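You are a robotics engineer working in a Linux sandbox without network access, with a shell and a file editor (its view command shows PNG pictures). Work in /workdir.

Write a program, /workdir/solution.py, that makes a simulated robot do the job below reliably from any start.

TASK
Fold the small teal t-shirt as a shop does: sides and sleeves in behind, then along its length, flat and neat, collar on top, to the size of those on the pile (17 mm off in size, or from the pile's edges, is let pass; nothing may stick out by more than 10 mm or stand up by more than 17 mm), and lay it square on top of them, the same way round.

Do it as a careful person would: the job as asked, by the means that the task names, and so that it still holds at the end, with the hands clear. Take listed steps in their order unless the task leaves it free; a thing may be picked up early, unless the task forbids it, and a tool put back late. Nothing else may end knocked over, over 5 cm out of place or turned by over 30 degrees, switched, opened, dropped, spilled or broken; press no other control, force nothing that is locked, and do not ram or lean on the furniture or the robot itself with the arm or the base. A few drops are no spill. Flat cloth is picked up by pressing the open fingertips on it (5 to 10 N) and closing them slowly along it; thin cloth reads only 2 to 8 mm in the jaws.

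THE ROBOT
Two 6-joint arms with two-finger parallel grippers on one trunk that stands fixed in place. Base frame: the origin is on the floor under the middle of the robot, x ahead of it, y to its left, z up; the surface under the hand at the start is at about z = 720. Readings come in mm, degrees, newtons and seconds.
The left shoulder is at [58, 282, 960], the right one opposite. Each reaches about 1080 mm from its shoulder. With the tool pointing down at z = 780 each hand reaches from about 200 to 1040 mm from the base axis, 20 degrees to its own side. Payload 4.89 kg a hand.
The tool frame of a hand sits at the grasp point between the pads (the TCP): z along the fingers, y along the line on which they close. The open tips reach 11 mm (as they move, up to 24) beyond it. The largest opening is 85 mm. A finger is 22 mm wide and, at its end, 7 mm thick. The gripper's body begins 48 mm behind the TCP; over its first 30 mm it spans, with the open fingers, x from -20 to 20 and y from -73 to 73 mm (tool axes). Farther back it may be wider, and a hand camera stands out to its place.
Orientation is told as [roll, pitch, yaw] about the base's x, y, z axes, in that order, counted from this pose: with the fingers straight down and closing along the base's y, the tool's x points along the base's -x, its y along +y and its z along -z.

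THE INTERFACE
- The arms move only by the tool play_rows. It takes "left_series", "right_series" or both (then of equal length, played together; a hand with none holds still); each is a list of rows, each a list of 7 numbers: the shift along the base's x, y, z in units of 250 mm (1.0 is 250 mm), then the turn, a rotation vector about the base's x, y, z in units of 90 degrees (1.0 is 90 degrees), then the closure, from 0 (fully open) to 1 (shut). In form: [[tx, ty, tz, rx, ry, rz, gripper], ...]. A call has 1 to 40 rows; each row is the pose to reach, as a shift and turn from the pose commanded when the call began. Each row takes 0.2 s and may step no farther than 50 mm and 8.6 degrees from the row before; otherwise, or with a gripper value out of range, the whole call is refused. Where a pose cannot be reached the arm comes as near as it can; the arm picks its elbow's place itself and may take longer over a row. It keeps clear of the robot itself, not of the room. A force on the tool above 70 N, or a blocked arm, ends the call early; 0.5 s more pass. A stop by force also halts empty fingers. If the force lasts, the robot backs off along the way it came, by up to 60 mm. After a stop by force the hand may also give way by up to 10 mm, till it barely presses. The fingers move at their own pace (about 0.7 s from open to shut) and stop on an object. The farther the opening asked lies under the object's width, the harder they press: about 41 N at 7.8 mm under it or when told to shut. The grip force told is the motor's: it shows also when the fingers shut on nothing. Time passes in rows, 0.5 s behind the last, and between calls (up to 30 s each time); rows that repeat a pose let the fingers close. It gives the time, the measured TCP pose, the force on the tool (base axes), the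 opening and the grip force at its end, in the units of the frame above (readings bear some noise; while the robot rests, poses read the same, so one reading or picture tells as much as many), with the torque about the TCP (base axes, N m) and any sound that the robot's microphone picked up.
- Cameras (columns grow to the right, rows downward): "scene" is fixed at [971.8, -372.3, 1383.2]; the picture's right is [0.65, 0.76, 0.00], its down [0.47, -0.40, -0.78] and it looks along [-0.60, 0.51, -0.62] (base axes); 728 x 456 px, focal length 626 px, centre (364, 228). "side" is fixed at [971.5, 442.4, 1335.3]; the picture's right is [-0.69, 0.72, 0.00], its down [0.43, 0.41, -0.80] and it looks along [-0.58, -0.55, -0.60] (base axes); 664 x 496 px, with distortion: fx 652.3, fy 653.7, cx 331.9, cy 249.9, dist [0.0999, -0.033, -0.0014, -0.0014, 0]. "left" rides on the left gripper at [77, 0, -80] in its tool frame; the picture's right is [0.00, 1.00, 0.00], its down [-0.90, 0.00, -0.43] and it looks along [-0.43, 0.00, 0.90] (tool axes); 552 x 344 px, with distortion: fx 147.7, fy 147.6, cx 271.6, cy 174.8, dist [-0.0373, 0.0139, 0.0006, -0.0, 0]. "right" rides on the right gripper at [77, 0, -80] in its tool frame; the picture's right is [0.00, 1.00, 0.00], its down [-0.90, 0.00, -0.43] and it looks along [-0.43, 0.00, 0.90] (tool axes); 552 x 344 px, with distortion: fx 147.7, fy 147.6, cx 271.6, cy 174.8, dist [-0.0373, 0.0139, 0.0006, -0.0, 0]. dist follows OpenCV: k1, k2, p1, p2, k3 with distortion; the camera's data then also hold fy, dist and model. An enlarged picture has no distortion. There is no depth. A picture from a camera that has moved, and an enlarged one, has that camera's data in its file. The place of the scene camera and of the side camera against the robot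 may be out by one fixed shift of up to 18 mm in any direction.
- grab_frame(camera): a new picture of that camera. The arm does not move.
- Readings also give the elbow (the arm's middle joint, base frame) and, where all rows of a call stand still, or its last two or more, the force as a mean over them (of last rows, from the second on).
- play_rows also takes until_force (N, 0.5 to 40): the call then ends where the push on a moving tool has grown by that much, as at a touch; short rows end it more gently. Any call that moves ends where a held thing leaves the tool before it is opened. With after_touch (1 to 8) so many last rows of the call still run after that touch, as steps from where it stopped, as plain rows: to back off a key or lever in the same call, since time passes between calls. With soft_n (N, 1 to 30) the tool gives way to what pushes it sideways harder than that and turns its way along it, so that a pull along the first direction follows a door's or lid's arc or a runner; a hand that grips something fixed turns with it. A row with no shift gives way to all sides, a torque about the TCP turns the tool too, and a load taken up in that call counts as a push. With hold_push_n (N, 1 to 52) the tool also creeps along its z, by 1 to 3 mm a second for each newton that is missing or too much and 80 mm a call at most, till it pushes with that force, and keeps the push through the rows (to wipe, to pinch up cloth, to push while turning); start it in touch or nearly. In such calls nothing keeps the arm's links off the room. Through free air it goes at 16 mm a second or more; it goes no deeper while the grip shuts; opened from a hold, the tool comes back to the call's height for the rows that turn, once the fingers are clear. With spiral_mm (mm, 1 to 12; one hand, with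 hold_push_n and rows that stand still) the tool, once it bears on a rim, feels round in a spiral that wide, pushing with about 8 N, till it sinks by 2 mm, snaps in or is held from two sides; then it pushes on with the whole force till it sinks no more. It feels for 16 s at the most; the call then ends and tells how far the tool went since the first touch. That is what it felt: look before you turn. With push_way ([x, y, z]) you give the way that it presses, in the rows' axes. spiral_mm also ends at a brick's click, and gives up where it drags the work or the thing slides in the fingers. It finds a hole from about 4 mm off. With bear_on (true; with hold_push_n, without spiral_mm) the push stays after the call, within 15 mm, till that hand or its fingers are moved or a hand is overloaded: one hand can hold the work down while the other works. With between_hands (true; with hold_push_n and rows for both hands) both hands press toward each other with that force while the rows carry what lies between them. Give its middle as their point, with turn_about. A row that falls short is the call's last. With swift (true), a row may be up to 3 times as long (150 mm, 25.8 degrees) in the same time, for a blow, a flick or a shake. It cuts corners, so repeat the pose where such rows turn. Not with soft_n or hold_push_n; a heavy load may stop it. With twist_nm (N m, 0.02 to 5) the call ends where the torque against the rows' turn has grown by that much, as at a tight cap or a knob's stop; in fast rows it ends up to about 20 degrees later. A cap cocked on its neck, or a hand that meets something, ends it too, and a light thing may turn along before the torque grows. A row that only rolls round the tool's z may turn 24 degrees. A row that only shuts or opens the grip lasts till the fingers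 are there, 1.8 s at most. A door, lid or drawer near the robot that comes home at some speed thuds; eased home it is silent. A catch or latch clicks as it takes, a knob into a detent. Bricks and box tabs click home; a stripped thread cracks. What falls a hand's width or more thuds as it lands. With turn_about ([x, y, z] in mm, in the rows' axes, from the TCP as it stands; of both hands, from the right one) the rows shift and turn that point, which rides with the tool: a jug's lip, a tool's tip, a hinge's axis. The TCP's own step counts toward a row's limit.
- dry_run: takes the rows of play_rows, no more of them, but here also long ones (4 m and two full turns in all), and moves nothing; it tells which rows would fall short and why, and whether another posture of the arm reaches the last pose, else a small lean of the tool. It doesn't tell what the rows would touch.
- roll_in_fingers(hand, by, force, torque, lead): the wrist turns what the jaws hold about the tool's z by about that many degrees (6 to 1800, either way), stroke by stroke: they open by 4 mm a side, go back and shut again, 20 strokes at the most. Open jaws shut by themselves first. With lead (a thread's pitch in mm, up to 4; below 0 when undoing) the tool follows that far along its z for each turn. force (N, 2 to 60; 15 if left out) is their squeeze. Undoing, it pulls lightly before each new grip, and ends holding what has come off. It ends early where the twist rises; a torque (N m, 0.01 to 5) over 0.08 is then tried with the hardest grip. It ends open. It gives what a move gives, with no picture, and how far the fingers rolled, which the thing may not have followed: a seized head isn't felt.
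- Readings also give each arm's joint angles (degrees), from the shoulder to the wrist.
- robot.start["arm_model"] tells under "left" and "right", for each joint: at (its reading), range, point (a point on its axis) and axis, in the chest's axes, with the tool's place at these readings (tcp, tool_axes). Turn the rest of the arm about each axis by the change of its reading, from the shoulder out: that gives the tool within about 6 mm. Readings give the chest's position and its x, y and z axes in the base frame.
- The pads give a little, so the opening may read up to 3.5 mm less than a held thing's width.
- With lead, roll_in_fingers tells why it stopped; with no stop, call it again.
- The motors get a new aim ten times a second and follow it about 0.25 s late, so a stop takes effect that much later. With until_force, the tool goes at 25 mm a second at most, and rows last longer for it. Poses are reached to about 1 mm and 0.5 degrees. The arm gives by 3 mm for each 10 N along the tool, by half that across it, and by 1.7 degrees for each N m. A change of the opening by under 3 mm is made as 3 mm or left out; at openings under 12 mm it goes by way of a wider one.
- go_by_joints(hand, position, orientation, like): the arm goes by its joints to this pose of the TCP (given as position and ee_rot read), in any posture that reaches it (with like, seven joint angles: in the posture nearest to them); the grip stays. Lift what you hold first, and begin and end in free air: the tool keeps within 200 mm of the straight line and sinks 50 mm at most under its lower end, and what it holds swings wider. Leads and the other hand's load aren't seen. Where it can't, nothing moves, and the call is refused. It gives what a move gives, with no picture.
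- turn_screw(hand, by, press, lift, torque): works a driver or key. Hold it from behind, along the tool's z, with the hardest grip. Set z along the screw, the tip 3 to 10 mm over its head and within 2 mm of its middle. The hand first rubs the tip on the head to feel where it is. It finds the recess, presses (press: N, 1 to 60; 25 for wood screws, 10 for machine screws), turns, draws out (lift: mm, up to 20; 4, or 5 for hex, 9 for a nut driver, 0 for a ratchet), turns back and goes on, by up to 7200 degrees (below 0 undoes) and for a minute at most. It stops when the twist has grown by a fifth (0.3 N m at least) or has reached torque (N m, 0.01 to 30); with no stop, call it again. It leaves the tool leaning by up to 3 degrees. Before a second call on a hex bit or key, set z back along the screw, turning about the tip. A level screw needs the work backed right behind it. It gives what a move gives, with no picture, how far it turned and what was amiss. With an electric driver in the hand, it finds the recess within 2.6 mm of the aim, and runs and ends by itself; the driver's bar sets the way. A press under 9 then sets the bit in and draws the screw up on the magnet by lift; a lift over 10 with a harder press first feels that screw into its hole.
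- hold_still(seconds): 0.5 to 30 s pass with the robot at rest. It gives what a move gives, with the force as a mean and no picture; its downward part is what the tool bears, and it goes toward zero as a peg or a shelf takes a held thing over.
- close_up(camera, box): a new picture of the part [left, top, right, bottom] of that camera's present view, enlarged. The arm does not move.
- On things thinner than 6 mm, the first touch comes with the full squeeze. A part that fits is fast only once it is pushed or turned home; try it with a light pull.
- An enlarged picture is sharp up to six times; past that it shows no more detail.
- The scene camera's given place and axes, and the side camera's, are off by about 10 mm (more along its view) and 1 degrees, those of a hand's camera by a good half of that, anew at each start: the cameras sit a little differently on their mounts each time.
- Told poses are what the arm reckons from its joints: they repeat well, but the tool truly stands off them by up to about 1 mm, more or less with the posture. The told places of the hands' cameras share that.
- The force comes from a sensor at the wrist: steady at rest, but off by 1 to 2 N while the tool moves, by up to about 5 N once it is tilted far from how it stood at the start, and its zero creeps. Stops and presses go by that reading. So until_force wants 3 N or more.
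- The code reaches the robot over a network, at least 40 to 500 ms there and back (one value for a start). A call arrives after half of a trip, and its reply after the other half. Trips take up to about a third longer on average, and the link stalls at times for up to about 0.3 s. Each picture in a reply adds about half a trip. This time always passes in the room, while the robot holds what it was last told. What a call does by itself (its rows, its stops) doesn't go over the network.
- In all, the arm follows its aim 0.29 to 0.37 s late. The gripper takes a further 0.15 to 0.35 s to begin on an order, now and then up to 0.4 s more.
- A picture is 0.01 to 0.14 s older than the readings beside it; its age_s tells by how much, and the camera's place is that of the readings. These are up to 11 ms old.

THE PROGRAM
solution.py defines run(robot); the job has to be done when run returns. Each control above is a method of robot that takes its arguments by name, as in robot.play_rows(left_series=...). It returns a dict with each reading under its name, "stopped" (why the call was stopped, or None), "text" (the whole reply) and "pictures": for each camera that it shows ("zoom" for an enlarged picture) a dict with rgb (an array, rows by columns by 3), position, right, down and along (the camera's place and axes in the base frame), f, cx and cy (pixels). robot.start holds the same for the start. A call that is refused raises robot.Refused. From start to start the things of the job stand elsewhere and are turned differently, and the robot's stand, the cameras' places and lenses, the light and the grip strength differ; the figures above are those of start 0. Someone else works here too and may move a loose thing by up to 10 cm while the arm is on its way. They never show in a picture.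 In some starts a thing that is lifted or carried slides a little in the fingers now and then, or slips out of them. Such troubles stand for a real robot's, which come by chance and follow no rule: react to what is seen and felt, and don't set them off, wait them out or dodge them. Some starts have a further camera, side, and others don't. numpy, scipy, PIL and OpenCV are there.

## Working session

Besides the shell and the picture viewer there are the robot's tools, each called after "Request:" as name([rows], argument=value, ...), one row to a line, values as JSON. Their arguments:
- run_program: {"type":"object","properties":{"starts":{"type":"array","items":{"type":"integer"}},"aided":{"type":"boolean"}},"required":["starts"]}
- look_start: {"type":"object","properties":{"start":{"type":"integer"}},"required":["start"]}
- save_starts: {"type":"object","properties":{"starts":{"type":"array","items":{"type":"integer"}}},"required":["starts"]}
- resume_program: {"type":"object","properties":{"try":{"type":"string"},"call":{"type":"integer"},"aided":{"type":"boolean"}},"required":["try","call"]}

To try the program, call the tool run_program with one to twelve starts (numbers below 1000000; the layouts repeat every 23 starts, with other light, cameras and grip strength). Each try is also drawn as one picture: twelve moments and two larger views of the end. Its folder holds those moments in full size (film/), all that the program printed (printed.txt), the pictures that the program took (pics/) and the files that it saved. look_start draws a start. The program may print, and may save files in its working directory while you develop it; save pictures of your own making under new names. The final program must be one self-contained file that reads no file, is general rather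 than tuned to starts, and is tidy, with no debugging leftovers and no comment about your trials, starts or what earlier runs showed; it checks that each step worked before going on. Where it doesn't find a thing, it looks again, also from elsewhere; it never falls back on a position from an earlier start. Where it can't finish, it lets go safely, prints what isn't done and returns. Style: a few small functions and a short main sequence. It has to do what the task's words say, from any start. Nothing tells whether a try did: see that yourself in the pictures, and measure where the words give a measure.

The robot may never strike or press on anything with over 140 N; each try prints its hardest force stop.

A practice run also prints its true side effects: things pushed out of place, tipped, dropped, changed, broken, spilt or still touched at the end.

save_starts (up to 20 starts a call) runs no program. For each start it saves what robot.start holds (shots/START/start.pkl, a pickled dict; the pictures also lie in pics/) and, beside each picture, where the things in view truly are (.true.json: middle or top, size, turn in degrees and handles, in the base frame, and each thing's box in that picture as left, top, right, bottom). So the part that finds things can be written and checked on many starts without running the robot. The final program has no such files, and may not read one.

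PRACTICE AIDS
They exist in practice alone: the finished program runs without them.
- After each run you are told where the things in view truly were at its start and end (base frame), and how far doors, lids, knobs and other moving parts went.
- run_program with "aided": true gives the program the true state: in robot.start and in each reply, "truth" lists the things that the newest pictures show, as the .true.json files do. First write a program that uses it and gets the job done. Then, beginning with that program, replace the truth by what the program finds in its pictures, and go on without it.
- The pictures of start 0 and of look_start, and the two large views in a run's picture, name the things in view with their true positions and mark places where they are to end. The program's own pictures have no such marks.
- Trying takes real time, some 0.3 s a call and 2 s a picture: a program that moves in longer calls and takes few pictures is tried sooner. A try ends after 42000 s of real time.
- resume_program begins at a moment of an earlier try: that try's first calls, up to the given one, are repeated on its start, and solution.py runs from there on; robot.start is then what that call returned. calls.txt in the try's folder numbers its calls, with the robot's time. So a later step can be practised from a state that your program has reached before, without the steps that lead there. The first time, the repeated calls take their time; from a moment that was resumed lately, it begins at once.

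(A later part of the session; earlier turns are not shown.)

```bash
cd /workdir/dev; cat p_act.py
```

```text
# ---------------------------------------------------------------- looking

def parked(hand):
    return pose((250, 385 * SIDE[hand]), 300, gap=OPEN)


def approach(arms, spots):
    """Brings hands to these poses from above, once the other hand, unless it holds cloth, has gone aside."""
    ways = {hand: [arms.raised(hand, 90)] + [parked(hand)] * 3 for hand in HANDS if arms.at[hand][6] > 0}
    arms.move({**ways, **{hand: [arms.raised(hand, 90)] * 2 + [spot] * 2 for hand, spot in spots.items()}})


def view_from(arms, hand, spot):
    approach(arms, {hand: spot})
    return arms.picture(hand)


def look(arms, centre, hand=None, z=6, height=385):
    """The shirt's points, seen from above a place, or else from places round it."""
    for shift in [(0, 0), (-120, 0), (120, 0), (0, -150), (0, 150)]:
        spot = pose(np.add(centre, shift), height, gap=OPEN)
        eye = hand or max(HANDS, key=lambda h: arms.spare_reach(h, spot)[0])
        arms.last_view = view_from(arms, eye, spot)
        points = shirt_points(arms, arms.last_view, z)
        if points is not None:
            return points
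    raise Failed('the teal shirt is nowhere to be seen')


def look_at_pile(arms, centre, height):
    for shift in [(0, 40), (-90, 90), (90, 90), (0, 160)]:
        arms.last_view = view_from(arms, 'right', pose(np.add(centre, shift), 380, gap=OPEN))
        found = pile_points(arms, arms.last_view, height - RIM)
        if found:
            return pile_box(*found)
    raise Failed('the pile was not found')


def pile_height(arms, pictures):
    """How high the pile is, from where the rays to the middle of its top shirt meet."""
    found = [(arms.camera(picture)[0], pile_points(arms, picture, 50)) for picture in pictures]
    cameras, middles = np.array([(camera, [*pile_box(*top).centre, 50]) for camera, top in found if top]).swapaxes(0, 1)
    slopes = (middles - cameras) / (middles - cameras)[:, 2:]
    slopes -= slopes.mean(0)
    return 50 + RIM - (slopes * middles).sum() / ((slopes ** 2).sum() + 1e-4)


def first_look(arms):
    """Sets the table frame roughly, with the heap straight ahead; returns the heap's place."""
    pictures = [dict(arms.robot.start['pictures'][hand], hand=hand) for hand in HANDS]
    for yaw, lean in [(0, -20), (0, 20), (60, 0), (-60, 0), (0, 0)]:
        patches = [shirt_points(arms, p, 25, centre=(600, 0), half=(500, 800)) for p in pictures]
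        if any(patch is not None for patch in patches):
            heap = np.vstack([patch for patch in patches if patch is not None]).mean(0)
            edge = find_edge(arms, pictures, heap)
            if edge:
                arms.shift_frame(*edge)
                return np.array([np.linalg.norm(heap - edge[0]), 0])
        arms.move({hand: [pose(arms.at[hand], 385, yaw, (lean, 0), OPEN)] * 2 for hand in HANDS})
        pictures += [arms.picture(hand) for hand in HANDS]
    raise Failed("the shirt and the table's edge were not found")


def survey(arms):
    """Calibrates the cameras and sets the table frame; returns the heap's place, the pile's box and its height."""
    heap = first_look(arms)
    pictures = []
    for x, y, z, yaw, lean in [(-60, 215, 385, 0, 0), (0, 190, 330, -75, 0), (0, 230, 260, 0, 14), (0, 250, 340, 65, 0)]:
        arms.move({hand: [pose(heap + (x, y * SIDE[hand]), z, yaw * SIDE[hand], (lean, 0), OPEN)] * 2 for hand in HANDS})
        pictures += [arms.picture(hand) for hand in HANDS]
    calibrate(arms, pictures)
    edge = find_edge(arms, pictures, heap)
    if edge:
        arms.shift_frame(*edge)
    sightings = [found[0].mean(0) for found in (pile_points(arms, picture, 50) for picture in pictures) if found]
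    pile = look_at_pile(arms, np.median(sightings, 0) if sightings else (250, -350), 60)
    half = (abs(pile.axis[0]) * pile.width + abs(pile.axis[1]) * pile.length) / 2
    arms.wall[1] = table_end(arms, pictures[1::2], pile.centre[1] - half - 25) - WALL_GAP
    pictures += [arms.last_view, view_from(arms, 'right', pose(pile.centre + (0, 170), 350, gap=OPEN))]
    height = pile_height(arms, pictures)
    pile = look_at_pile(arms, pile.centre, height)
    leftmost = left_bound(arms, pictures[::2], 200) - SPAN / 2 - 25
    between_arms = (arms.base['left'][1] + arms.base['right'][1]) / 2
    lane = min(max(between_arms, pile.centre[1] + half + SPAN / 2 + 45), leftmost)
    arms.wall[1] -= lane
    arms.shift_frame((0, lane), 0)
    return heap - (0, lane), pile._replace(centre=pile.centre - (0, lane)), height


# ---------------------------------------------------------------- handling cloth

def over_edge(arms, hand, grip, bite):
    """The pose with the open fingertips pressed down, one on the table and one inside the cloth's edge."""
    z = grip.level + np.interp(bite.gap, [30, 47], [-0.4, -1.4])
    for swing in (0, 15, -15, 30, -30, 45, -45):
        outward = toward(heading(grip.outward) + swing)
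        lean = grip.lean - outward * bite.tilt
        target = pose(grip.edge - grip.outward * (bite.depth - bite.gap / 2), z, jaw_yaw(outward, grip.yaw), lean, bite.gap)
        target = arms.leaned(hand, target, perp(outward), 16)[0]
        if arms.spare_reach(hand, target)[0] > 10:
            stretch = target[4:6] - lean
            return target + pose(unit(stretch) * min(6, np.linalg.norm(stretch) / 2), 0)    # it stands on the fingers' corners
    raise Failed(f'the {hand} hand does not reach the cloth')


def seen_closely(arms, hand, grip):
    """The grip, set on the cloth's edge or corner as the hovering hand sees it."""
    points = shirt_points(arms, arms.picture(hand), grip.level + 6, centre=grip.edge, half=(70, 70), res=1.0)
    if points is not None:
        ahead, aside = (points - grip.edge) @ grip.outward, np.abs((points - grip.edge) @ perp(grip.outward))
        best = np.argmax(ahead - 0.6 * aside - 99 * (aside > 15))
        if abs(ahead[best]) < 30 and aside[best] <= 15:
            return grip._replace(edge=points[best])
    return grip


def pinch(arms, grips, bite, refine=True):
    """Presses the open fingertips across the cloth's edge, shuts them and lifts a little; retries a miss."""
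    if any(np.linalg.norm(a.edge - b.edge) < 80 for a, b in combinations(grips.values(), 2)):
        raise Failed('the places to pinch lie too close together')
    for deeper in (0, 5, 10):
        approach(arms, {hand: over_edge(arms, hand, grip, bite) + pose((0, 0), 110) for hand, grip in grips.items()})
        down = {hand: over_edge(arms, hand, seen_closely(arms, hand, grip) if refine else grip,
                                bite._replace(depth=bite.depth + deeper, gap=bite.gap + deeper)) for hand, grip in grips.items()}
        if not arms.move({hand: [spot + pose((0, 0), 18), spot, spot] for hand, spot in down.items()}, step=[48, 11, 48]):
            continue
        ease = {hand: (-grip.outward * bite.shove, np.clip((arms.push(hand) - bite.force) * 0.33, -2.5, 3))
                for hand, grip in grips.items()}
        arms.move({hand: [arms.shifted(hand, xy, up), arms.shifted(hand, xy, up, 0), arms.shifted(hand, xy, 17, 0)]
                   for hand, (xy, up) in ease.items()})
        grips = {hand: grip for hand, grip in grips.items() if not arms.holds(hand)}
        if not grips:
            return
    raise Failed('the cloth could not be pinched')


def let_go(arms, onward, gap=28, up=70):
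    """Opens the hands and draws them off the cloth, each along its own way."""
    arms.move({hand: [arms.shifted(hand, gap=gap), arms.shifted(hand, way * 26, 6, gap), arms.shifted(hand, way * 34, up, gap)]
               for hand, way in onward.items()})


def carry(arms, ways, step=48):
    """Moves hands that hold cloth, and checks that they got there and still hold it."""
    if not arms.move(ways, step):
        raise Failed('an arm was stopped while carrying the shirt')
    if not all(arms.holds(hand) for hand in ways):
        raise Failed('the shirt slipped from the fingers')


def hang_and_lay(arms, span, goal, yaws):
    """Lifts the shirt clear, pulls it taut and drags it in over the table's edge; returns how far short it ended."""
    def abreast(*stations):
        return {hand: [pose((x, goal[1] + SIDE[hand] * span / 2), z, yaws[hand], (lean, 0)) for x, z, lean in stations]
                for hand in HANDS}

    carry(arms, {hand: [arms.raised(hand, 110), *way] for hand, way in abreast((0, 450, 0)).items()})
    arms.move({hand: [arms.shifted(hand, LEFT * SIDE[hand] * 60)] for hand in HANDS}, step=3, until_force=3)
    span = arms.at['left'][1] - arms.at['right'][1] - 5
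    last = goal[0]
    while last > 0 and not all(arms.reaches(hand, way[0], 36) for hand, way in abreast((last, 8, -15)).items()):
        last -= 10
    for out, low in [(-80, 110), (-70, 190), (-50, 260), (-10, 320), (50, 340)]:
        dip = [(out - 10, 380, 0), (out, low, 0), (out + 10 + low, 40, -15)]
        if arms.can_move(abreast(*dip)):
            break
    carry(arms, abreast(*dip, (last, 8, -15)))
    return goal[0] - last


def drag_on(arms, distance):
    """Finishes a lay that one arm cannot reach to: the other drags by the middle of the leading edge."""
    hand = max(HANDS, key=lambda h: arms.spare_reach(h, pose(arms.at[h], 0))[0])
    middle = (arms.at['left'][:2] + arms.at['right'][:2]) / 2
    let_go(arms, {hand: AHEAD}, 44)
    points = look(arms, middle + (-60, SIDE[hand] * 120), hand)
    pinch(arms, {hand: Grip(extreme(points[np.abs(points[:, 1] - middle[1]) < 8], AHEAD), AHEAD, -90 * SIDE[hand])}, HEM)
    let_go(arms, {OTHER[hand]: AHEAD}, 44)
    carry(arms, {hand: [pose(arms.at[hand][:2] + AHEAD * distance, 8, arms.at[hand][3], (-15, 0))]})
    let_go(arms, {hand: AHEAD}, 44)


def lay_out(arms, span, goal, yaws):
    short = hang_and_lay(arms, span, goal, yaws)
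    if short > 45:
        drag_on(arms, short)
    else:
        let_go(arms, {hand: AHEAD for hand in HANDS}, TUNE['lay_gap'], 150)


def turn_over(arms, targets, height, bow=(0, 0)):
    """Carries the held edges over in an arc, which may bow aside."""
    reach = max(np.linalg.norm(target[:2] - arms.at[hand][:2]) for hand, target in targets.items())
    share = np.linspace(0, 1, int(reach / 35) + 3)[1:, None]
    along, up = share / 2 + (1 - np.cos(np.pi * share)) / 4, pose(bow, height - 16) * np.abs(np.sin(np.pi * share)) ** 0.6
    carry(arms, {hand: list(arms.at[hand] + (target - arms.at[hand]) * along + up) for hand, target in targets.items()})


# ---------------------------------------------------------------- spreading

FACING = {hand: -90 * SIDE[hand] for hand in HANDS}


def take_heap(arms, points):
    """Pinches the two tips of the shirt that lie farthest apart, and returns the distance between the hands."""
    hull = cv2.convexHull(points.astype(np.float32))[:, 0]
    tips = sorted(max(combinations(hull, 2), key=lambda pair: np.linalg.norm(pair[0] - pair[1])), key=lambda tip: -tip[1])
    across = -perp(unit(tips[0] - tips[1]))
    grips = {}
    for hand, tip, inset in zip(HANDS, tips, (20, 28)):
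        middle = tip + inset * unit(points[np.linalg.norm(points - tip, axis=1) < 55].mean(0) - tip)
        grips[hand] = Grip(middle, across, heading(across) + FACING[hand], perp(across) * -8 * SIDE[hand])
    pinch(arms, grips, HEAP, refine=False)
    return np.linalg.norm(arms.at['left'][:2] - arms.at['right'][:2])


def open_up(arms, points):
    """Shakes the heap out by its tips, then by its sleeves, so that it lies open with the hem near."""
    hang_and_lay(arms, take_heap(arms, points), (400, 0), FACING)
    held = arms.at['left'][:2]
    let_go(arms, {'left': AHEAD}, 44)
    points = look(arms, (held[0] - 170, held[1] + 30), 'left')
    distance = np.linalg.norm(points - held, axis=1)
    sleeve = extreme(points[(distance > 130) & (distance < 205)], unit((-0.3, 1)))
    pinch(arms, {'left': Grip(sleeve + AHEAD * 12, LEFT, 0)}, LOOSE_SLEEVE)
    lay_out(arms, 370, (400, 0), FACING)


def hem_place(arms, pile):
    """Where the hem is to lie: far in but in easy reach, with the shirt clear of the pile."""
    def drawback(place):
        end, lane = place
        gap = min(clearance(pile, (x, lane - (SPAN / 2 if x < end - 290 else 165))) for x in range(0, end, 20))
        strain = max(20 - arms.spare_reach(hand, pose((end + 10, lane + 85 * SIDE[hand]), 0))[0] for hand in HANDS)
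        return (3 * max(0, 50 - gap) + np.interp(strain, [30, 110, 400], [0, 50, 1200])
                + np.interp(end, [390, 430, 480], [65, 20, 0]) - 0.1 * lane)

    return min(product(range(390, 481, 10), range(-100, 1, 10)), key=drawback)


def hem_corners(points, outward):
    """The corners of the edge that faces this way, by the side they lie on."""
    corners = {hand: extreme(points, outward + LEFT * SIDE[hand] * 0.8) for hand in HANDS}
    if not 250 < np.linalg.norm(corners['left'] - corners['right']) < 360:
        raise Failed('the hem does not lie open')
    return corners


def lay_by_hem(arms, points, way, goal):
    """Takes the hem, which faces this way, by its corners and lays the shirt out again, collar near."""
    corners = hem_corners(points, way)
    along = unit(corners['left'] - corners['right'])
    outward = -perp(along) * way[0]
    pinch(arms, {hand: Grip(corners[hand] - along * SIDE[hand] * 16, outward, FACING[hand]) for hand in HANDS}, HEM)
    lay_out(arms, 260, goal, FACING)


def turn_by_hem(arms, points, goal):
    """Takes each near hem corner with the opposite hand and lays the shirt out again, collar near, same face up."""
    corners = hem_corners(points, -AHEAD)
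    outward = perp(unit(corners['left'] - corners['right']))
    first = max(HANDS, key=lambda h: arms.spare_reach(h, pose(corners[h] + AHEAD * 250, 0))[0]
                + arms.spare_reach(OTHER[h], pose(corners[h], 0))[0])
    second, side = OTHER[first], SIDE[first]
    inward = perp(outward) * -side
    pinch(arms, {first: Grip(corners[second] + inward * 16, outward, -90 * side)}, HEM._replace(**TUNE['hem']))
    start = arms.at[first]
    carry(arms, {first: [pose(corners[first] + toward(heading(-inward) + side * angle) * radius, z, start[3] + side * angle)
                         for angle, radius, z in [(12, 265, 70), (45, 230, 130), (85, 230, 120)]]})
    near = shirt_points(arms, view_from(arms, second, pose(corners[first], 150, -90 * side, gap=32)),
                        centre=corners[first], half=(90, 90), res=1.0)
    corner = corners[first] if near is None else extreme(near, outward + inward * 0.6)
    pinch(arms, {second: Grip(corner - inward * 16, outward, -90 * side)}, HEM._replace(**TUNE['hem']))
    middle = (arms.at[first][:2] + arms.at[second][:2]) / 2
    carry(arms, {hand: [pose(middle + toward(side * angle) * 115 * (1 if hand == first else -1), z, side * yaw)
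                        for angle, z, yaw in [(0, 200, 0 if hand == first else -40), (45, 380, 45), (90, 450, 90)]]
                 for hand in HANDS})
    lay_out(arms, 260, goal, dict.fromkeys(HANDS, 90 * side))


def body_box(points):
    """The flat shirt's box, its axis from the middle of the hem end to the middle of the collar."""
    box = fit_box(points, -AHEAD, (0.1, 0.5))
    stations = np.array([-0.3 * box.length, box.length / 2 - 20])
    middle = profile(points, box.centre, box.axis, stations).mean(1)
    slope = np.diff(middle)[0] / np.diff(stations)[0]
    return box._replace(centre=box.centre + perp(box.axis) * (middle[0] - slope * stations[0]),
                        axis=unit(box.axis + slope * perp(box.axis)))


def lies_flat(points):
    """Whether the outline is that of a spread t-shirt with the collar near."""
    body = body_box(points)
    widths = np.diff(profile(points, body.centre, body.axis, np.array([-0.4, -0.1, 0.22, 0.48]) * body.length))[:, 0]
    return (body.axis[0] < -0.97 and 420 < body.length < 465 and widths[:2].min() > 285
            and widths[2] > 370 and widths[3] < 180)


def spread(arms, heap, pile):
    """Brings the shirt to lie flat and face down, collar near; returns its points."""
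    goal = hem_place(arms, pile)
    open_up(arms, look(arms, heap, z=8, height=330))
    points = look(arms, (220, 0))
    if shows_print(arms, arms.last_view):
        lay_by_hem(arms, points, -AHEAD, goal)
    else:
        turn_by_hem(arms, points, goal)
    for tries_left in (2, 1, 0):
        points = look(arms, (goal[0] - 200, goal[1]))
        if shows_print(arms, arms.last_view):
            raise Failed('the shirt lies face up')
        if lies_flat(points):
            return points
        if tries_left:
            lay_by_hem(arms, points, AHEAD, goal)
    raise Failed('the shirt does not lie flat')


# ---------------------------------------------------------------- folding

def side_bound(points, body, hand, station):
    """How far out the cloth reaches on this hand's side, at a distance from the collar's end."""
    bounds = profile(points, body.centre, body.axis, body.length / 2 - station + np.arange(-15, 16, 5))
    return abs(np.median(bounds[:, int(hand == 'right')]))


def fold_side(arms, flat, points, hand, crease, pile):
    """Turns one side over, first by its edge, then by its sleeve, to a crease so far from the flat shirt's middle."""
    def place(station, out):
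        return body.centre + body.axis * (body.length / 2 - station) + outward * out

    def station_of(cloth):
        return (place(0, 0) - cloth) @ body.axis

    def sleeve_tip(cloth, beyond=0):
        return extreme(cloth[(station_of(cloth) > beyond) & (station_of(cloth) < 200)], outward)

    body = body_box(flat)
    outward = -perp(body.axis) * SIDE[hand]
    station = body.length - TUNE['station']
    edge = side_bound(points, body, hand, station)
    pinch(arms, {hand: Grip(place(station, edge), outward, 0)}, SIDE_EDGE._replace(**TUNE['edge']))
    target = place(station - TUNE['edge_slack'], 2 * crease - edge + SIDE_EDGE.depth + TUNE['edge_roll'])
    turn_over(arms, {hand: pose(target, 16, arms.at[hand][3], outward * TUNE['edge_lean'])}, TUNE['edge_arc'])
    let_go(arms, {hand: -outward})

    points = look(arms, body.centre, hand)
    dragged = np.clip(station_of(sleeve_tip(points)) - station_of(sleeve_tip(flat)), 15, 50)
    tip = sleeve_tip(points, TUNE['sleeve_at'] + dragged)
    span, inset = (tip - body.centre) @ outward, max(0, 52 - clearance(pile, tip))
    pinch(arms, {hand: Grip(tip - outward * inset, outward, 0)}, SLEEVE._replace(**TUNE['sleeve']), refine=not inset)
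    station = min(station_of(tip) - dragged + np.interp(span, [205, 228], [-3, 4]), 112)
    target = pose(place(station, 2 * crease - span + SLEEVE.depth + inset + TUNE['sleeve_short']), 24, arms.at[hand][3])
    turn_over(arms, {hand: target}, TUNE['arc'], -body.axis * dragged * TUNE['bow'])
    for gain, lean in [(1.5, 0), (2.2, TUNE['sleeve_lean'])]:
        near = shirt_points(arms, arms.wide_picture(hand), centre=place(120, crease), half=(130, 70), res=1.0)
        excess = 0 if near is None else side_bound(near, body, hand, 85) + TUNE['flatten'] - crease
        target = target + pose(-outward * np.clip(gain * excess, 0, 40), 0, 0, outward * lean)
        carry(arms, {hand: [target]})
    let_go(arms, {hand: -outward})


def fold_sides(arms, flat, pile):
    """Folds both sides in, to the pile's width; returns the strip's points."""
    body, crease = body_box(flat), (pile.width - TUNE['narrower']) / 2
    fold_side(arms, flat, flat, 'left', crease, pile)
    points = look(arms, body.centre)
    done = np.mean([side_bound(points, body, 'left', station) for station in (70, 110, 150)])
    fold_side(arms, flat, points, 'right', crease + np.clip((crease - done) / 2, -5, 4), pile)
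    points = look(arms, body.centre, z=10)
    if np.ptp(points @ perp(fit_box(points, -AHEAD).axis)) > pile.width + 60:
        raise Failed('the sides did not stay folded')
    return points


def fold_length(arms, points, pile):
    """Turns the hem over onto the collar end; returns the packet's box, its axis toward the crease."""
    strip = fit_box(points, -AHEAD, (0.5, 0.87))
    sideways = {hand: -perp(strip.axis) * SIDE[hand] for hand in HANDS}
    crease = strip.centre + strip.axis * (strip.length / 2 - pile.length - TUNE['short'])
    if TUNE['straight']:
        middle = strip.centre + perp(strip.axis) * profile(points, strip.centre, strip.axis, [25 - strip.length / 2]).mean()
        pinch(arms, {hand: Grip(extreme(points[np.abs((points - middle) @ way - TUNE['straight']) < 5], -strip.axis),
                                -strip.axis, FACING[hand], way * -9) for hand, way in sideways.items()}, STRIP._replace(**TUNE['corner']))
        onward, twist, splay = dict.fromkeys(HANDS, strip.axis), 0, 9
    else:
        corners = {hand: extreme(points, way - strip.axis) for hand, way in sideways.items()}
        pinch(arms, {hand: Grip(corners[hand], unit(way - strip.axis), FACING[hand] / 2) for hand, way in sideways.items()},
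              CORNER._replace(**TUNE['corner']))
        onward, twist, splay = {hand: unit(way + strip.axis) for hand, way in sideways.items()}, 70, 0
    apart = (arms.at['left'][:2] - arms.at['right'][:2]) @ sideways['left']
    turn_over(arms, {hand: pose(crease + strip.axis * ((crease - arms.at[hand][:2]) @ strip.axis) + way * apart / 2, TUNE['length_z'],
                                arms.at[hand][3] - twist * SIDE[hand], onward[hand] * -TUNE['length_lean'] - way * splay)
                     for hand, way in sideways.items()}, TUNE['length_arc'])
    let_go(arms, onward)
    along = (look(arms, strip.centre + strip.axis * strip.length / 4, z=14, height=300) - strip.centre) @ strip.axis
    ends = np.percentile(along, (1, 99.9)) + [-3, 2]
    if ends[1] - ends[0] > pile.length + 60:
        raise Failed('the length fold did not hold')
    return Box(strip.centre + strip.axis * ends.mean(), -strip.axis, ends[1] - ends[0], strip.width)


# ---------------------------------------------------------------- stacking

def stack(arms, packet, pile, height):
    """Lifts the folded shirt by its crease and lays it on the pile from the far edge, so that the collar comes on top."""
    def abreast(box, *stations):
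        def spot(hand, along, up, lean):
            skew, across = holds[hand]
            hanging = np.interp(up, [26, 60], [0, 1])
            return pose(box.centre + box.axis * (along - skew * (1 - hanging)) + perp(box.axis) * across, height + up + skew * hanging,
                        heading(box.axis) + FACING[hand], box.axis * lean - perp(box.axis) * 5 * SIDE[hand])

        return {hand: [spot(hand, *station) for station in stations] for hand in HANDS}

    def farthest():
        return next((along for along in range(140, -100, -5) if all(
            arms.reaches(hand, way[0], 80) for hand, way in abreast(pile, (along + 4, 230, 20)).items())), -100)

    holds = {hand: (0, TUNE['hold'] * SIDE[hand]) for hand in HANDS}
    if farthest() < 130:
        holds['left'] = (0, packet.width / 2 - 12)
    pinch(arms, {hand: Grip(way[0][:2], packet.axis, way[0][3], way[0][4:6])
                 for hand, way in abreast(packet, (packet.length / 2, 0, 0)).items()}, CREASE._replace(**TUNE['crease']))
    middle = np.mean([arms.at[hand][:2] for hand in HANDS], 0)
    holds = {hand: ((arms.at[hand][:2] - middle) @ packet.axis, (arms.at[hand][:2] - packet.centre) @ perp(packet.axis))
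             for hand in HANDS}
    carry(arms, abreast(packet, (80, 70, 0), (30, 190, 0), (30, 260, 0)), 35)
    far = farthest()
    short = 0 if far > pile.length / 2 + 10 else pile.length / 2 + 10 - far
    last = TUNE['fin'] - packet.length / 2 - short
    note('   = far', far)
    carry(arms, abreast(pile, (far - 60, 260, 20), (far, 255, 20), (far, 235 if short else 185, 20), (last + 140, 165, 25),
                        (last + 75, 90, 35), (last + 28, 26, 45), (last, 20, 45)), [35, 35, 20] + [22] * 4)
    let_go(arms, dict.fromkeys(HANDS, -pile.axis), 26)
    return short > 0


def draw_on(arms, pile, height):
    """Draws a shirt that had to be laid too near to the pile's far edge, by the back of its neck."""
    for _ in range(2):
        points = look(arms, pile.centre + (0, 30), 'right', z=height + 12, height=380)
        along, across = (points - pile.centre) @ pile.axis, (points - pile.centre) @ perp(pile.axis)
        missing = pile.length / 2 - np.percentile(along, 99.9)
        if missing < 7:
            return
        middle = np.percentile(across[along > along.max() - 120], (2, 98)).mean()
        neck = extreme(points[np.abs(across - middle) < 6], pile.axis)
        pinch(arms, {'right': Grip(neck, pile.axis, heading(pile.axis) + FACING['right'], level=height - 2)}, NECK)
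        goal = arms.at['right'][:2] + pile.axis * (missing - TUNE['drawn']) - perp(pile.axis) * middle
        carry(arms, {'right': [pose(goal, height + 14, arms.at['right'][3], pile.axis * -25)]}, 15)
        let_go(arms, {'right': pile.axis})


def pat(arms, pile, height):
    """Presses the corners of the crease down."""
    spots = {hand: pose(pile.centre - pile.axis * (pile.length / 2 - TUNE['pat_in']) + perp(pile.axis) * SIDE[hand] * (pile.width / 2 - TUNE['pat_in']),
                        height, heading(pile.axis) + FACING[hand], pile.axis * 12 - perp(pile.axis) * 8 * SIDE[hand], 12) for hand in HANDS}
    arms.move({hand: [spot + pose((0, 0), up) for up in (75, 40, TUNE['pat_z'], TUNE['pat_z'])] for hand, spot in spots.items()}, step=[48, 48, 12, 12])
    arms.move({hand: [spot + pose((0, 0), 80)] for hand, spot in spots.items()})


def check_result(arms, pile, height):
    points = look(arms, pile.centre + (0, 30), 'right', z=height + 12, height=380) - pile.centre
    for way, size in [(pile.axis, pile.length), (perp(pile.axis), pile.width)]:
        ends = np.percentile(points @ way, (0.1, 99.9))
        if max(abs(ends[1] - ends[0] - size), *np.abs(np.abs(ends) - size / 2)) > TOLERANCE:
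            raise Failed("the shirt lies on the pile, but is off the pile's size or edges")
    if not shows_print(arms, arms.last_view):
        raise Failed('the shirt lies on the pile, but not with its front on top')


def withdraw(arms):
    """Sets down what the hands still hold and takes them clear."""
    holding = [hand for hand in HANDS if arms.at[hand][6] == 0]
    if holding:
        middle = np.mean([arms.at[hand][:2] for hand in holding], 0)
        if min(arms.at[hand][2] for hand in holding) > 120:
            arms.move({hand: [arms.shifted(hand, (200, 0) - middle, up) for up in (0, 60 - arms.at[hand][2])] for hand in holding})
        arms.move({hand: [arms.shifted(hand, gap=40)] * 2 for hand in holding})
    arms.move({hand: [arms.raised(hand, 150), parked(hand)] for hand in HANDS})


def run(robot):
    arms = Arms(robot)
    try:
        heap, pile, height = survey(arms)
        shirt = spread(arms, heap, pile)
        strip = fold_sides(arms, shirt, pile)
        packet = fold_length(arms, strip, pile)
        pile = look_at_pile(arms, pile.centre, height)
        if stack(arms, packet, pile, height):
            draw_on(arms, pile, height)
        pat(arms, pile, height)
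        check_result(arms, pile, height)
    except (Failed, robot.Refused) as problem:
        print('Not done:', problem)
    withdraw(arms)
```

```bash
cd /workdir/dev; cat tail.py; cat variants.py; cat mk.sh; cat mockall.sh; cat mock2.py; cat m4.py; cat m5.py
```

```text
# ================================================================ dev only
import time, json, traceback, inspect
TUNE = dict(hem={}, edge={}, sleeve={}, corner={}, crease={}, lay_gap=32, station=55, edge_slack=4, edge_roll=-8, edge_lean=25, edge_arc=50,
            sleeve_at=100, sleeve_short=14, arc=80, bow=0.4, flatten=1, sleeve_lean=45, narrower=15, straight=52, drawn=4, short=2, length_z=26, length_lean=35, length_arc=140,
            hold=66, fin=26, pat_in=20, pat_z=9)
VARIANTS = {}
#VARIANTS#
_T0 = time.time()
_ARMS = []


def note(*a):
    with open('log.txt', 'a') as f:
        print(*a, file=f)


class Spy:
    def __init__(s, robot):
        s.r, s.start, s.Refused, s.n, s.last = robot, robot.start, robot.Refused, 0, None
        s.truth(robot.start)

    def truth(s, r):
        for t in r.get('truth', []) or []:
            if 'teal' in t['name'] and _ARMS:
                L = lambda p: np.round(_ARMS[0].local(p)).astype(int).tolist()
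                line = f"      T {[L(p) for p in t.get('own_corners', [])]} neck {L(t['neck']) if 'neck' in t else None} open {t.get('lies_open')} top {t.get('top_z')}"
                if line != s.last:
                    note(line)
                s.last = line

    def __getattr__(s, name):
        def call(**k):
            r = getattr(s.r, name)(**k)
            s.n += 1
            who = '>'.join(f.function for f in inspect.stack()[1:7][::-1] if f.function not in ('g', '<lambda>', 'carried', 'laid', 'turned', 'move', 'run', '_run', 'carry', 'picture', '<module>', '<listcomp>', '<dictcomp>'))
            if name == 'play_rows':
                a = _ARMS[0]
                keep = a.reading, dict(a.at)
                a.reading = r
                out = []
                for h in HANDS:
                    if h + '_series' in k:
                        a.resync(h)
                        out.append(f"{h[0]}{np.round(a.at[h][:6]).astype(int).tolist()} F{r[h + '_force']} w{r[h + '_grip_width']}".replace(', ', ' '))
                a.reading, a.at = keep
                note(f"{s.n} [{time.time() - _T0:.0f}s t={r['t']:.1f}] {who}", *out, (r['stopped'] or '')[:60],
                     [l[:150] for l in r['text'].split('\n') if 'short' in l] or '')
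            elif name == 'dry_run':
                note(s.n, 'dry', r['text'][:130])
            else:
                note(s.n, name, k.get('camera'), who)
            s.truth(r)
            return r
        return call


_init, _run = Arms.__init__, run


def _spy_init(s, robot):
    _ARMS[:] = [s]
    _init(s, robot)


Arms.__init__ = _spy_init
_shift = Arms.shift_frame


def _spy_shift(s, *a):
    _shift(s, *a)
    note('FRAME', json.dumps([s.origin.round(1).tolist(), round(float(s.turn.as_rotvec(degrees=True)[2]), 2),
                              {h: m.round(2).tolist() for h, m in s.mount.items()}]))


Arms.shift_frame = _spy_shift


def _tell(name):
    f = globals()[name]

    def g(*a, **k):
        r = f(*a, **k)
        with np.printoptions(precision=2, suppress=True):
            note('   =', name, str(r).replace('array', '').replace('np.float64', '')[:260])
        return r
    globals()[name] = g


for _n in ('survey', 'look_at_pile', 'hem_place', 'lies_flat', 'hem_corners', 'seen_closely', 'hang_and_lay', 'side_bound', 'table_end', 'pile_height'):
    _tell(_n)


def _shot():
    r = _ARMS[0].robot
    r.grab_frame(camera='side' if 'side' in r.start['pictures'] else 'scene')


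def _zoom(point, size=260):
    a = _ARMS[0]
    for cam in ('scene', 'side'):
        c = a.robot.start['pictures'].get(cam)
        if c and 'position' in c:
            d = a.turn.apply(point) + a.origin - c['position']
            u, v, w = [d @ np.array(c[k]) for k in ('right', 'down', 'along')]
            x, y, r = c['cx'] + c['f'] * u / w, c['cy'] + c['f'] * v / w, c['f'] * size / w
            H, W = c['rgb'].shape[:2]
            box = [int(max(0, x - r)), int(max(0, y - r * .8)), int(min(W, x + r)), int(min(H, y + r * .8))]
            if box[2] - box[0] > 40 and box[3] - box[1] > 40:
                try:
                    a.robot.close_up(camera=cam, box=box)
                except Exception as e:
                    note('zoom', e)


_carry = carry


def carry(arms, ways, *a):
    _carry(arms, ways, *a)
    who = [f.function for f in inspect.stack()[1:3]]
    if 'stack' in who and arms.at['left'][2] < 150:
        p = np.mean([arms.at[h][:3] for h in ways], 0)
        _zoom(np.r_[p[:2] + (60 * (p[2] < 120), 0), max(p[2] - 110, 40)], 200)


_stack, _pat, _fold_side = stack, pat, fold_side


def print(*a):
    note('PRINT', *a)


def note(*a):
    with open('log.txt', 'a') as f:
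        f.write(' '.join(map(str, a)) + '\n')


def _stereo(arms, pile, height):
    for dx, dy in ((35, 75), (35, -5), (-35, 35)):
        spot = pose(pile.centre + (dx + 15, dy), height + 200, gap=OPEN)
        view_from(arms, 'right', spot)


def fold_side(arms, flat, points, hand, crease, pile):
    with np.printoptions(precision=3, suppress=True):
        note('   = body', body_box(flat), hand, round(crease, 1))
    _fold_side(arms, flat, points, hand, crease, pile)


def stack(arms, packet, pile, height):
    note('   = packet', packet, pile, height)
    return _stack(arms, packet, pile, height)


def pat(arms, pile, height):
    _pat(arms, pile, height)
    _stereo(arms, pile, height)
    arms.move({h: [parked(h)] for h in HANDS})
    _zoom(np.r_[pile.centre, height], 170)


def run(robot):
    key = tuple(round(x) for h in HANDS for x in robot.start[h + '_position'])
    TUNE.update(VARIANTS.get(key, {}))
    note('KEY', key, VARIANTS.get(key, {}))
    try:
        globals().get('experiment', _run)(Spy(robot))
    except Exception:
        note(traceback.format_exc())


def resumed(robot, frame):
    """Arms for a resumed try."""
    robot.start = dict(robot.start, pictures={h: dict(f=147.7, cx=271.6, cy=174.8) for h in HANDS + ('side',)})
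    arms = Arms(robot)
    arms.mount = {h: np.array(m) for h, m in frame[2].items()}
    arms.shift_frame(frame[0][:2], frame[1])
    for h in HANDS:
        w = robot.start[h + '_grip_width']
        arms.at[h][6] = 0 if w < 15 else min(w, OPEN)
    return arms
V={7:dict(straight=0),8:dict(arc=100),12:dict(straight=0,arc=100),13:dict(straight=0),21:dict(arc=65),16:dict(arc=65,straight=47),20:dict(straight=0,bow=0.7)}
#!/bin/bash
cd /workdir/dev; python3 - $1 <<'P'
import pickle,os,sys
V={}
if os.path.exists('variants.py'): exec(open('variants.py').read())
K={}
for n,v in V.items():
    s=pickle.load(open(f'/workdir/shots/{n}/start.pkl','rb')); k=tuple(round(x) for h in('left','right') for x in s[h+'_position']); assert k not in K,n; K[k]=v
open('../solution.py','w').write(open('p_base.py').read()+open('p_act.py').read()+open('tail.py').read().replace('#VARIANTS#','VARIANTS = %r'%K)+(open(sys.argv[1]).read() if sys.argv[1:] else ''))
P
python3 -m py_compile ../solution.py && echo built
#!/bin/bash
cd /workdir/dev
one(){ python3 - $1 <<'P'
import sys,os
n=sys.argv[1]
sys.path.insert(0,'/workdir/dev')
src=open('/workdir/dev/mock2.py').read().replace("os.chdir('/tmp')","os.makedirs('/tmp/mk%s',exist_ok=True); os.chdir('/tmp/mk%s')"%(n,n))
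exec(compile(src,'mock2','exec'),{'__name__':'__main__'})
P
}
export -f one
echo "$@" | tr ' ' '\n' | OMP_NUM_THREADS=1 xargs -P2 -I{} bash -c 'one {} > /tmp/mock_{}.txt 2>&1'
for s in "$@"; do cat /tmp/mock_$s.txt; done
import sys,os,pickle,numpy as np,cv2,importlib.util
from scipy.spatial.transform import Rotation as Rot
import lay
os.chdir('/tmp')
class Refused(Exception): pass
SD={'left':1,'right':-1}
def links(hand,tcp,M):
    back=M[:,2]; s=SD[hand]; base=np.array([60,420*s,960.]); wrist=tcp+242*back; d=wrist-base
    a=np.arctan2(d[1],d[0])+s*np.arcsin(min(1,134/np.hypot(d[0],d[1])))
    f=np.array([np.cos(a),np.sin(a),0]); across=np.array([-np.sin(a),np.cos(a),0]); link=np.cross(across,back); link/=np.linalg.norm(link)
    w2=wrist-100*link; w1=w2+s*127*across; u,v=(w1-base)@f,w1[2]-960; D=np.hypot(u,v)
    b=np.arctan2(v,u)+np.arccos(np.clip((425**2+D*D-392**2)/(2*425*D),-1,1)); el=base+425*(np.cos(b)*f+[0,0,np.sin(b)]); inn=-s*across
    j6=np.degrees(np.arctan2(-link@M[:,1],link@M[:,0]))
    return [(base+138*inn,el+138*inn),(el,el+160*inn),(el+7*inn,w1),(w1,w2+20*inn),(w2-20*link,wrist),(wrist+20*back,tcp+100*back),(tcp+100*back,tcp+20*back),(tcp+100*back,tcp+85*back-80*M[:,0])],817-D,j6,D
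RAD=np.array([62,66,52,50,48,45,28,18])
def pts(L): t=np.linspace(0,1,10)[:,None]; return np.array([a+(b-a)*t for a,b in L])
class Mock:
    Refused=Refused
    def __init__(s,n):
        s.n=n; s.start=pickle.load(open(f'/workdir/shots/{n%23}/start.pkl','rb')); s.t=0; s.k=0; s.warn=[]
        s.p={h:np.array(s.start[h+'_position'],float) for h in SD}; s.R={h:Rot.from_euler('xyz',s.start[h+'_ee_rot'],degrees=True) for h in SD}; s.g={h:0 for h in SD}
    def rep(s,text=''):
        r={'t':s.t,'stopped':None,'text':text,'pictures':{'zoom':{}}}
        for h in s.p: r.update({h+'_position':s.p[h].tolist(),h+'_ee_rot':s.R[h].as_euler('xyz',degrees=True).tolist(),h+'_force':[0,0,5],h+'_grip_width':round(max(3,85*(1-s.g[h])),1)})
        return r
    def go(s,S,dry,kw):
        p0=dict(s.p); R0=dict(s.R); p=dict(p0); R=dict(R0); n=len(next(iter(S.values()))); W={}
        assert n<=40 and all(len(v)==n for v in S.values())
        def w(k,v,i): W[k]=min(W.get(k,(1e9,)),(round(v),i))
        for i in range(n if 'until_force' not in kw else min(n,5 if len(S)==2 else 11)):
            for h,v in S.items():
                q=p0[h]+np.array(v[i][:3])*250; Q=Rot.from_rotvec(np.array(v[i][3:6])*np.pi/2)*R0[h]
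                if np.linalg.norm(q-p[h])>50 or np.degrees((Q*R[h].inv()).magnitude())>8.6 or not 0<=v[i][6]<=1: w('REFUSED',0,i)
                p[h],R[h]=q,Q
                if not dry: s.g[h]=v[i][6]
            L={h:links(h,p[h],R[h].as_matrix()) for h in SD}; P={h:pts(L[h][0]) for h in SD}
            for h in S:
                if L[h][1]<1: w('short '+h,L[h][1],i)
                if L[h][3]<125: w('short near '+h,L[h][3],i)
                if abs(L[h][2])>172: w('J6 '+h,-abs(L[h][2]),i)
                T=lay.toT(s.n,P[h]); c=np.where(T[...,0]>385-RAD[:,None],T[...,1]+560-RAD[:,None],1e3)
                if c.min()<20: w(f'wall {h} {c.min(1).argmin()}',c.min(),i)
                c=P[h][3:,:,0]-130-RAD[3:,None]+1e3*(np.abs(P[h][3:,:,1])>300)
                if c.min()<20: w('chest '+h,c.min(),i)
            D=np.linalg.norm(P['left'][:,None,:,None]-P['right'][None,:,None,:],axis=4).min((2,3))-RAD[:,None]-RAD[None]
            if D.min()<18: w('arms%d%d'%np.unravel_index(D.argmin(),D.shape),D.min(),i)
        if not dry:
            s.p,s.R=p,R; s.t+=n*.2+.5
            if W:
                import inspect
                s.warn.append((s.k,'>'.join(f.function for f in inspect.stack()[3:8][::-1] if f.function not in('move','carry','run','_run','g','call','<lambda>','carried','laid','turned')),W))
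        return W
    def play_rows(s,left_series=None,right_series=None,**kw):
        s.k+=1; s.go({h:v for h,v in(('left',left_series),('right',right_series)) if v},False,kw); return dict(s.rep(),stopped='force' if 'until_force' in kw else None)
    def dry_run(s,left_series=None,right_series=None):
        s.k+=1; W=s.go({h:v for h,v in(('left',left_series),('right',right_series)) if v},True,{})
        return s.rep('short' if any(k.startswith(('short','chest')) or k.startswith('arms') and v[0]<5 for k,v in W.items()) else '')
    def close_up(s,camera,box): s.k+=1; return s.rep()
    def grab_frame(s,camera): s.k+=1; return dict(s.rep(),pictures={camera:{}})
    def hold_still(s,seconds): s.k+=1; return s.rep()
OUT=np.array([(158,0),(158,250),(198,242),(243,325),(125,385),(50,425),(0,415)],float); OUT=np.vstack([OUT,(OUT*[-1,1])[::-1][1:]])
def fill(poly,res=2):
    lo=poly.min(0)-4; m=np.zeros(((np.ptp(poly,axis=0)+8)/res).astype(int)[::-1],np.uint8); cv2.fillPoly(m,[((poly-lo)/res).round().astype(np.int32)],1)
    return np.argwhere(m)[:,::-1]*res+lo
TPL=fill(OUT)
def setup(n):
    spec=importlib.util.spec_from_file_location('sol','/workdir/solution.py'); S=importlib.util.module_from_spec(spec); spec.loader.exec_module(S)
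    m=Mock(n); hp=lay.heap(n); pl=lay.pile(n); st={'pts':fill(np.array(hp['corners'])[:,:2]),'lays':0}
    A=lambda:S._ARMS[0]
    loc=lambda p:A().local(np.c_[p,np.zeros(len(p))])[:,:2]
    glo=lambda p:(A().turn.apply(np.c_[p,np.zeros(len(p))])+A().origin)[:,:2]
    def shirt_points(arms,picture,z=6,centre=(250,0),half=(480,640),res=2):
        p=loc(st['pts']); p=p[(np.abs(p-centre)<half).all(1)]; return p if len(p)>50 else None
    def find_edge(arms,pictures,heap):
        h=lay.toT(n,glo(heap[None])[0]); e=loc(np.array([lay.fromT(n,(430,h[1])),lay.fromT(n,(530,h[1]))])); return e[0],S.heading(e[1]-e[0])
    def pile():
        c=loc(np.array([pl['centre'][:2],pl['centre'][:2]+S.toward(pl['yaw']+90)])); ax=c[1]-c[0]; return S.Box(c[0],ax*np.sign(ax[0]),229,189)
    S.shirt_points=shirt_points; S.find_edge=find_edge; S.calibrate=lambda *a:None; S.pile_points=lambda *a:[pile().centre[None]]; S.pile_box=lambda *a:pile(); S.shows_print=lambda *a:False; S.lies_flat=lambda *a:True; S.check_result=lambda *a:None; S.hem_corners=lambda points,outward:{h:S.extreme(points,outward+S.LEFT*SD[h]*.8) for h in SD}
    S.pile_height=lambda *a:62
    S.table_end=lambda arms,*a:loc(np.array([lay.fromT(n,(600,-480))]))[0,1]
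    S.left_bound=lambda arms,*a:loc(np.array([lay.fromT(n,(600,404))]))[0,1]
    def wrap(name,f):
        g0=getattr(S,name); setattr(S,name,lambda *a,**k:f(g0,*a,**k))
    def laid(f,arms,*a,**k):
        r=f(arms,*a,**k); st['lays']+=1; st['lane']=a[1][1]; x=arms.at['left'][0]
        st['pts']=glo(np.c_[x+10-TPL[:,1]*1.035,TPL[:,0]+a[1][1]] if abs(arms.at['left'][3]-arms.at['right'][3])<90 else np.c_[x-390+TPL[:,1],TPL[:,0]]); return r
    wrap('hang_and_lay',laid)
    def dragged(f,arms,d): r=f(arms,d); st['pts']=glo(loc(st['pts'])+[d,0]); return r
    wrap('drag_on',dragged)
    def turned(f,arms,targets,*a,**k):
        h=list(targets)[0]; a0=np.mean([arms.at[h][:2] for h in targets],0); b=np.mean([t[:2] for t in targets.values()],0); r=f(arms,targets,*a,**k); p=loc(st['pts'])
        if len(targets)==1 and a0[0]>250: return r
        nrm=np.array([0,SD[h]]) if len(targets)==1 else np.array([1,0]); d=p@nrm-(93+SD[h]*st['lane'] if len(targets)==1 else (a0+b)[0]/2)
        st['pts']=glo(p-2*np.maximum(d,0)[:,None]*nrm); return r
    wrap('turn_over',turned)
    def drawn(f,arms,p,h):
        st['pts']=glo(fill(np.array([p.centre+p.axis*(a*110-40)+S.perp(p.axis)*b*92 for a,b in((1,1),(1,-1),(-1,-1),(-1,1))]))); return f(arms,p,h)
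    wrap('draw_on',drawn)
    return S,m,st,loc
if __name__=='__main__':
    for n in map(int,sys.argv[1:]):
        if os.path.exists('log.txt'): os.remove('log.txt')
        S,m,st,loc=setup(n); S.run(m); log=open('log.txt').read()
        print('==',n,'t %.0f calls %d'%(m.t,m.k),'origin',lay.toT(n,S._ARMS[0].origin).round(),'packet',np.ptp(loc(st['pts']),axis=0).round(),[l[5:] for l in log.split('\n') if 'hem_place' in l or '= far' in l or 'PRINT' in l],log[log.index('Traceback'):][-250:].replace('\n',' ') if 'Traceback' in log else '')
        for w in m.warn: print('  ',*w)
import sys,os
from mock2 import *
for n in map(int,sys.argv[1:]):
    if os.path.exists('log.txt'): os.remove('log.txt')
    S,m,st,loc=setup(n)
    c0=S.carry; pile=S.pile_box
    def carry(arms,ways,*a):
        if len(ways)==2 and len(ways['left'])==7:
            rows=arms.plan(ways,*a); p=pile(); M=np.array([p.axis,S.perp(p.axis)]); print('s',n,len(rows['left']),'rows; pile',round(S.heading(p.axis)))
            for h in SD:
                r=rows[h]; P=(r[:,:2]-p.centre)@M.T; Ln=r[:,4:6]@M.T; idx=[0,len(r)//5]+[int(np.argmin(np.hypot(P[:,0]-(w[:2]-p.centre)@p.axis,r[:,2]-w[2])+abs(P[:,1]-(w[:2]-p.centre)@M[1]))) for w in ways[h]]
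                print('  ',h[0],' '.join('(%3d %3d)'%tuple(Ln[i]) for i in idx), 'lateral range',Ln[:,1].min().round(),Ln[:,1].max().round())
        c0(arms,ways,*a)
    S.carry=carry; S.run(m)
import sys,os,numpy as np,lay
from p_base import *
class R: pass
for n in range(23):
    B={h:lay.toT(n,np.array([60,420*s])) for h,s in SIDE.items()}
    pl=lay.pile(n); c=lay.toT(n,np.array(pl['centre'][:2])); e=lay.fromT(n,(530,0))-lay.fromT(n,(430,0)); ax=toward(pl['yaw']+90-heading(e)); ax*=np.sign(ax[0])
    L=c+ax*140+perp(ax)*66
    print(n,'L',B['left'].round(),'R',B['right'].round(),'pile',c.round(),round(heading(ax)),'dist far',round(np.linalg.norm(L-B['left'])),'near',round(np.linalg.norm(c-ax*88+perp(ax)*66-B['left'])))
```

```bash
cd /workdir/dev; python3 m5.py; cat fin.py; cat lg.sh
```

```text
0 L [ 60. 420.] R [  60. -420.] pile [ 754. -290.] -7 dist far 1070 near 883
1 L [110. 470.] R [ 110. -370.] pile [ 605. -254.] -3 dist far 922 near 772
2 L [110. 370.] R [ 110. -470.] pile [ 644. -293.] 2 dist far 895 near 746
3 L [ 60. 420.] R [  60. -420.] pile [ 639. -298.] -4 dist far 980 near 814
4 L [-40. 520.] R [ -40. -320.] pile [ 657. -242.] -6 dist far 1103 near 923
5 L [ 60. 370.] R [  60. -470.] pile [ 769. -244.] -17 dist far 1046 near 831
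6 L [ 60. 320.] R [  60. -520.] pile [ 756. -204.] -4 dist far 962 near 761
7 L [-40. 420.] R [ -40. -420.] pile [ 742. -223.] 9 dist far 1066 near 905
8 L [110. 320.] R [ 110. -520.] pile [ 736. -273.] 6 dist far 915 near 755
9 L [-40. 270.] R [ -40. -570.] pile [ 724. -280.] 11 dist far 1000 near 833
10 L [-305.  240.] R [ 289. -354.] pile [ 728. -285.] 9 dist far 1240 near 1048
11 L [160. 620.] R [ 160. -220.] pile [ 763. -303.] -5 dist far 1147 near 997
12 L [ 10. 470.] R [  10. -370.] pile [ 702. -287.] 14 dist far 1046 near 927
13 L [-90. 370.] R [ -90. -470.] pile [ 657. -278.] 31 dist far 982 near 901
14 L [110. 370.] R [ 110. -470.] pile [ 623. -290.] 10 dist far 857 near 738
15 L [ 60. 270.] R [  60. -570.] pile [ 707. -229.] 33 dist far 816 near 728
16 L [ 60. 370.] R [  60. -470.] pile [ 690. -253.] 20 dist far 900 near 790
17 L [110. 570.] R [ 110. -270.] pile [ 689. -234.] -27 dist far 1092 near 883
18 L [-205.  339.] R [ 389. -255.] pile [ 716. -220.] 1 dist far 1168 near 968
19 L [ 60. 520.] R [  60. -320.] pile [ 757. -314.] -3 dist far 1143 near 979
20 L [-40. 370.] R [ -40. -470.] pile [ 667. -222.] -12 dist far 1022 near 814
21 L [110. 470.] R [ 110. -370.] pile [ 700. -243.] 0 dist far 975 near 819
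22 L [ 10. 470.] R [  10. -370.] pile [ 633. -310.] 13 dist far 1011 near 902
import sys
from lk import *
def packet_of(L):
    m=re.findall(r'= packet Box\(centre=array\((.*?)\), axis=array\((.*?)\), length=(.*?), width=(.*?)\) Box\(centre=array\((.*?)\), axis=array\((.*?)\), length=(.*?), width=(.*?)\) (.*)',L)
    return [np.array(eval(x)) for x in m[-1]] if m else None
def framed(a,cc,aa):
    b=Arms.__new__(Arms); b.origin=a.origin+a.turn.apply([*cc,0]); b.turn=a.turn*Rotation.from_euler('z',heading(aa),degrees=True); b.mount=a.mount; return b
if __name__=='__main__':
    run=sys.argv[1]; S=sys.argv[2:] or sorted([d.split('start')[1] for d in glob.glob(f'../runs/{run}_start*')],key=int)
    ims=[]
    for s in S:
        d=f'../runs/{run}_start{s}'; a,P=pics(d); L=open(d+'/log.txt').read(); m=packet_of(L)
        if not m: continue
        c,ax,ln,w,pc,pax,pl,pw,h=m
        pk=[p for p in P if 'fold_length' in p[1]][-1:]; fn=[p for p in P if 'check_result' in p[1]][-1:]
        if not fn: continue
        for p,cc,aa,z in((pk[0],c,ax,14),(fn[0],pc,pax,h+10)):
            im=tile(framed(a,cc,aa),p[2],p[3],(0,0),(150,125),1.0,z,f's{s}',0); cv2.rectangle(im,(125-94,150-114),(125+94,150+114),(255,255,255),1); ims.append(im)
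    mont(ims,6,'v.png',(250,300))
#!/bin/bash
f=/workdir/runs/$1/log.txt; [ -f $f ] || f=$(ls /workdir/runs/$1*/log.txt|head -1)
sed 's/\[\[//;s/\]\]//;s/, / /g;s/np.float64//g' $f | grep -v -e close_up -e seen_closely -e KEY -e FRAME -e grab_frame -e 'view_from' -e ' dry ' | cut -c1-170
```

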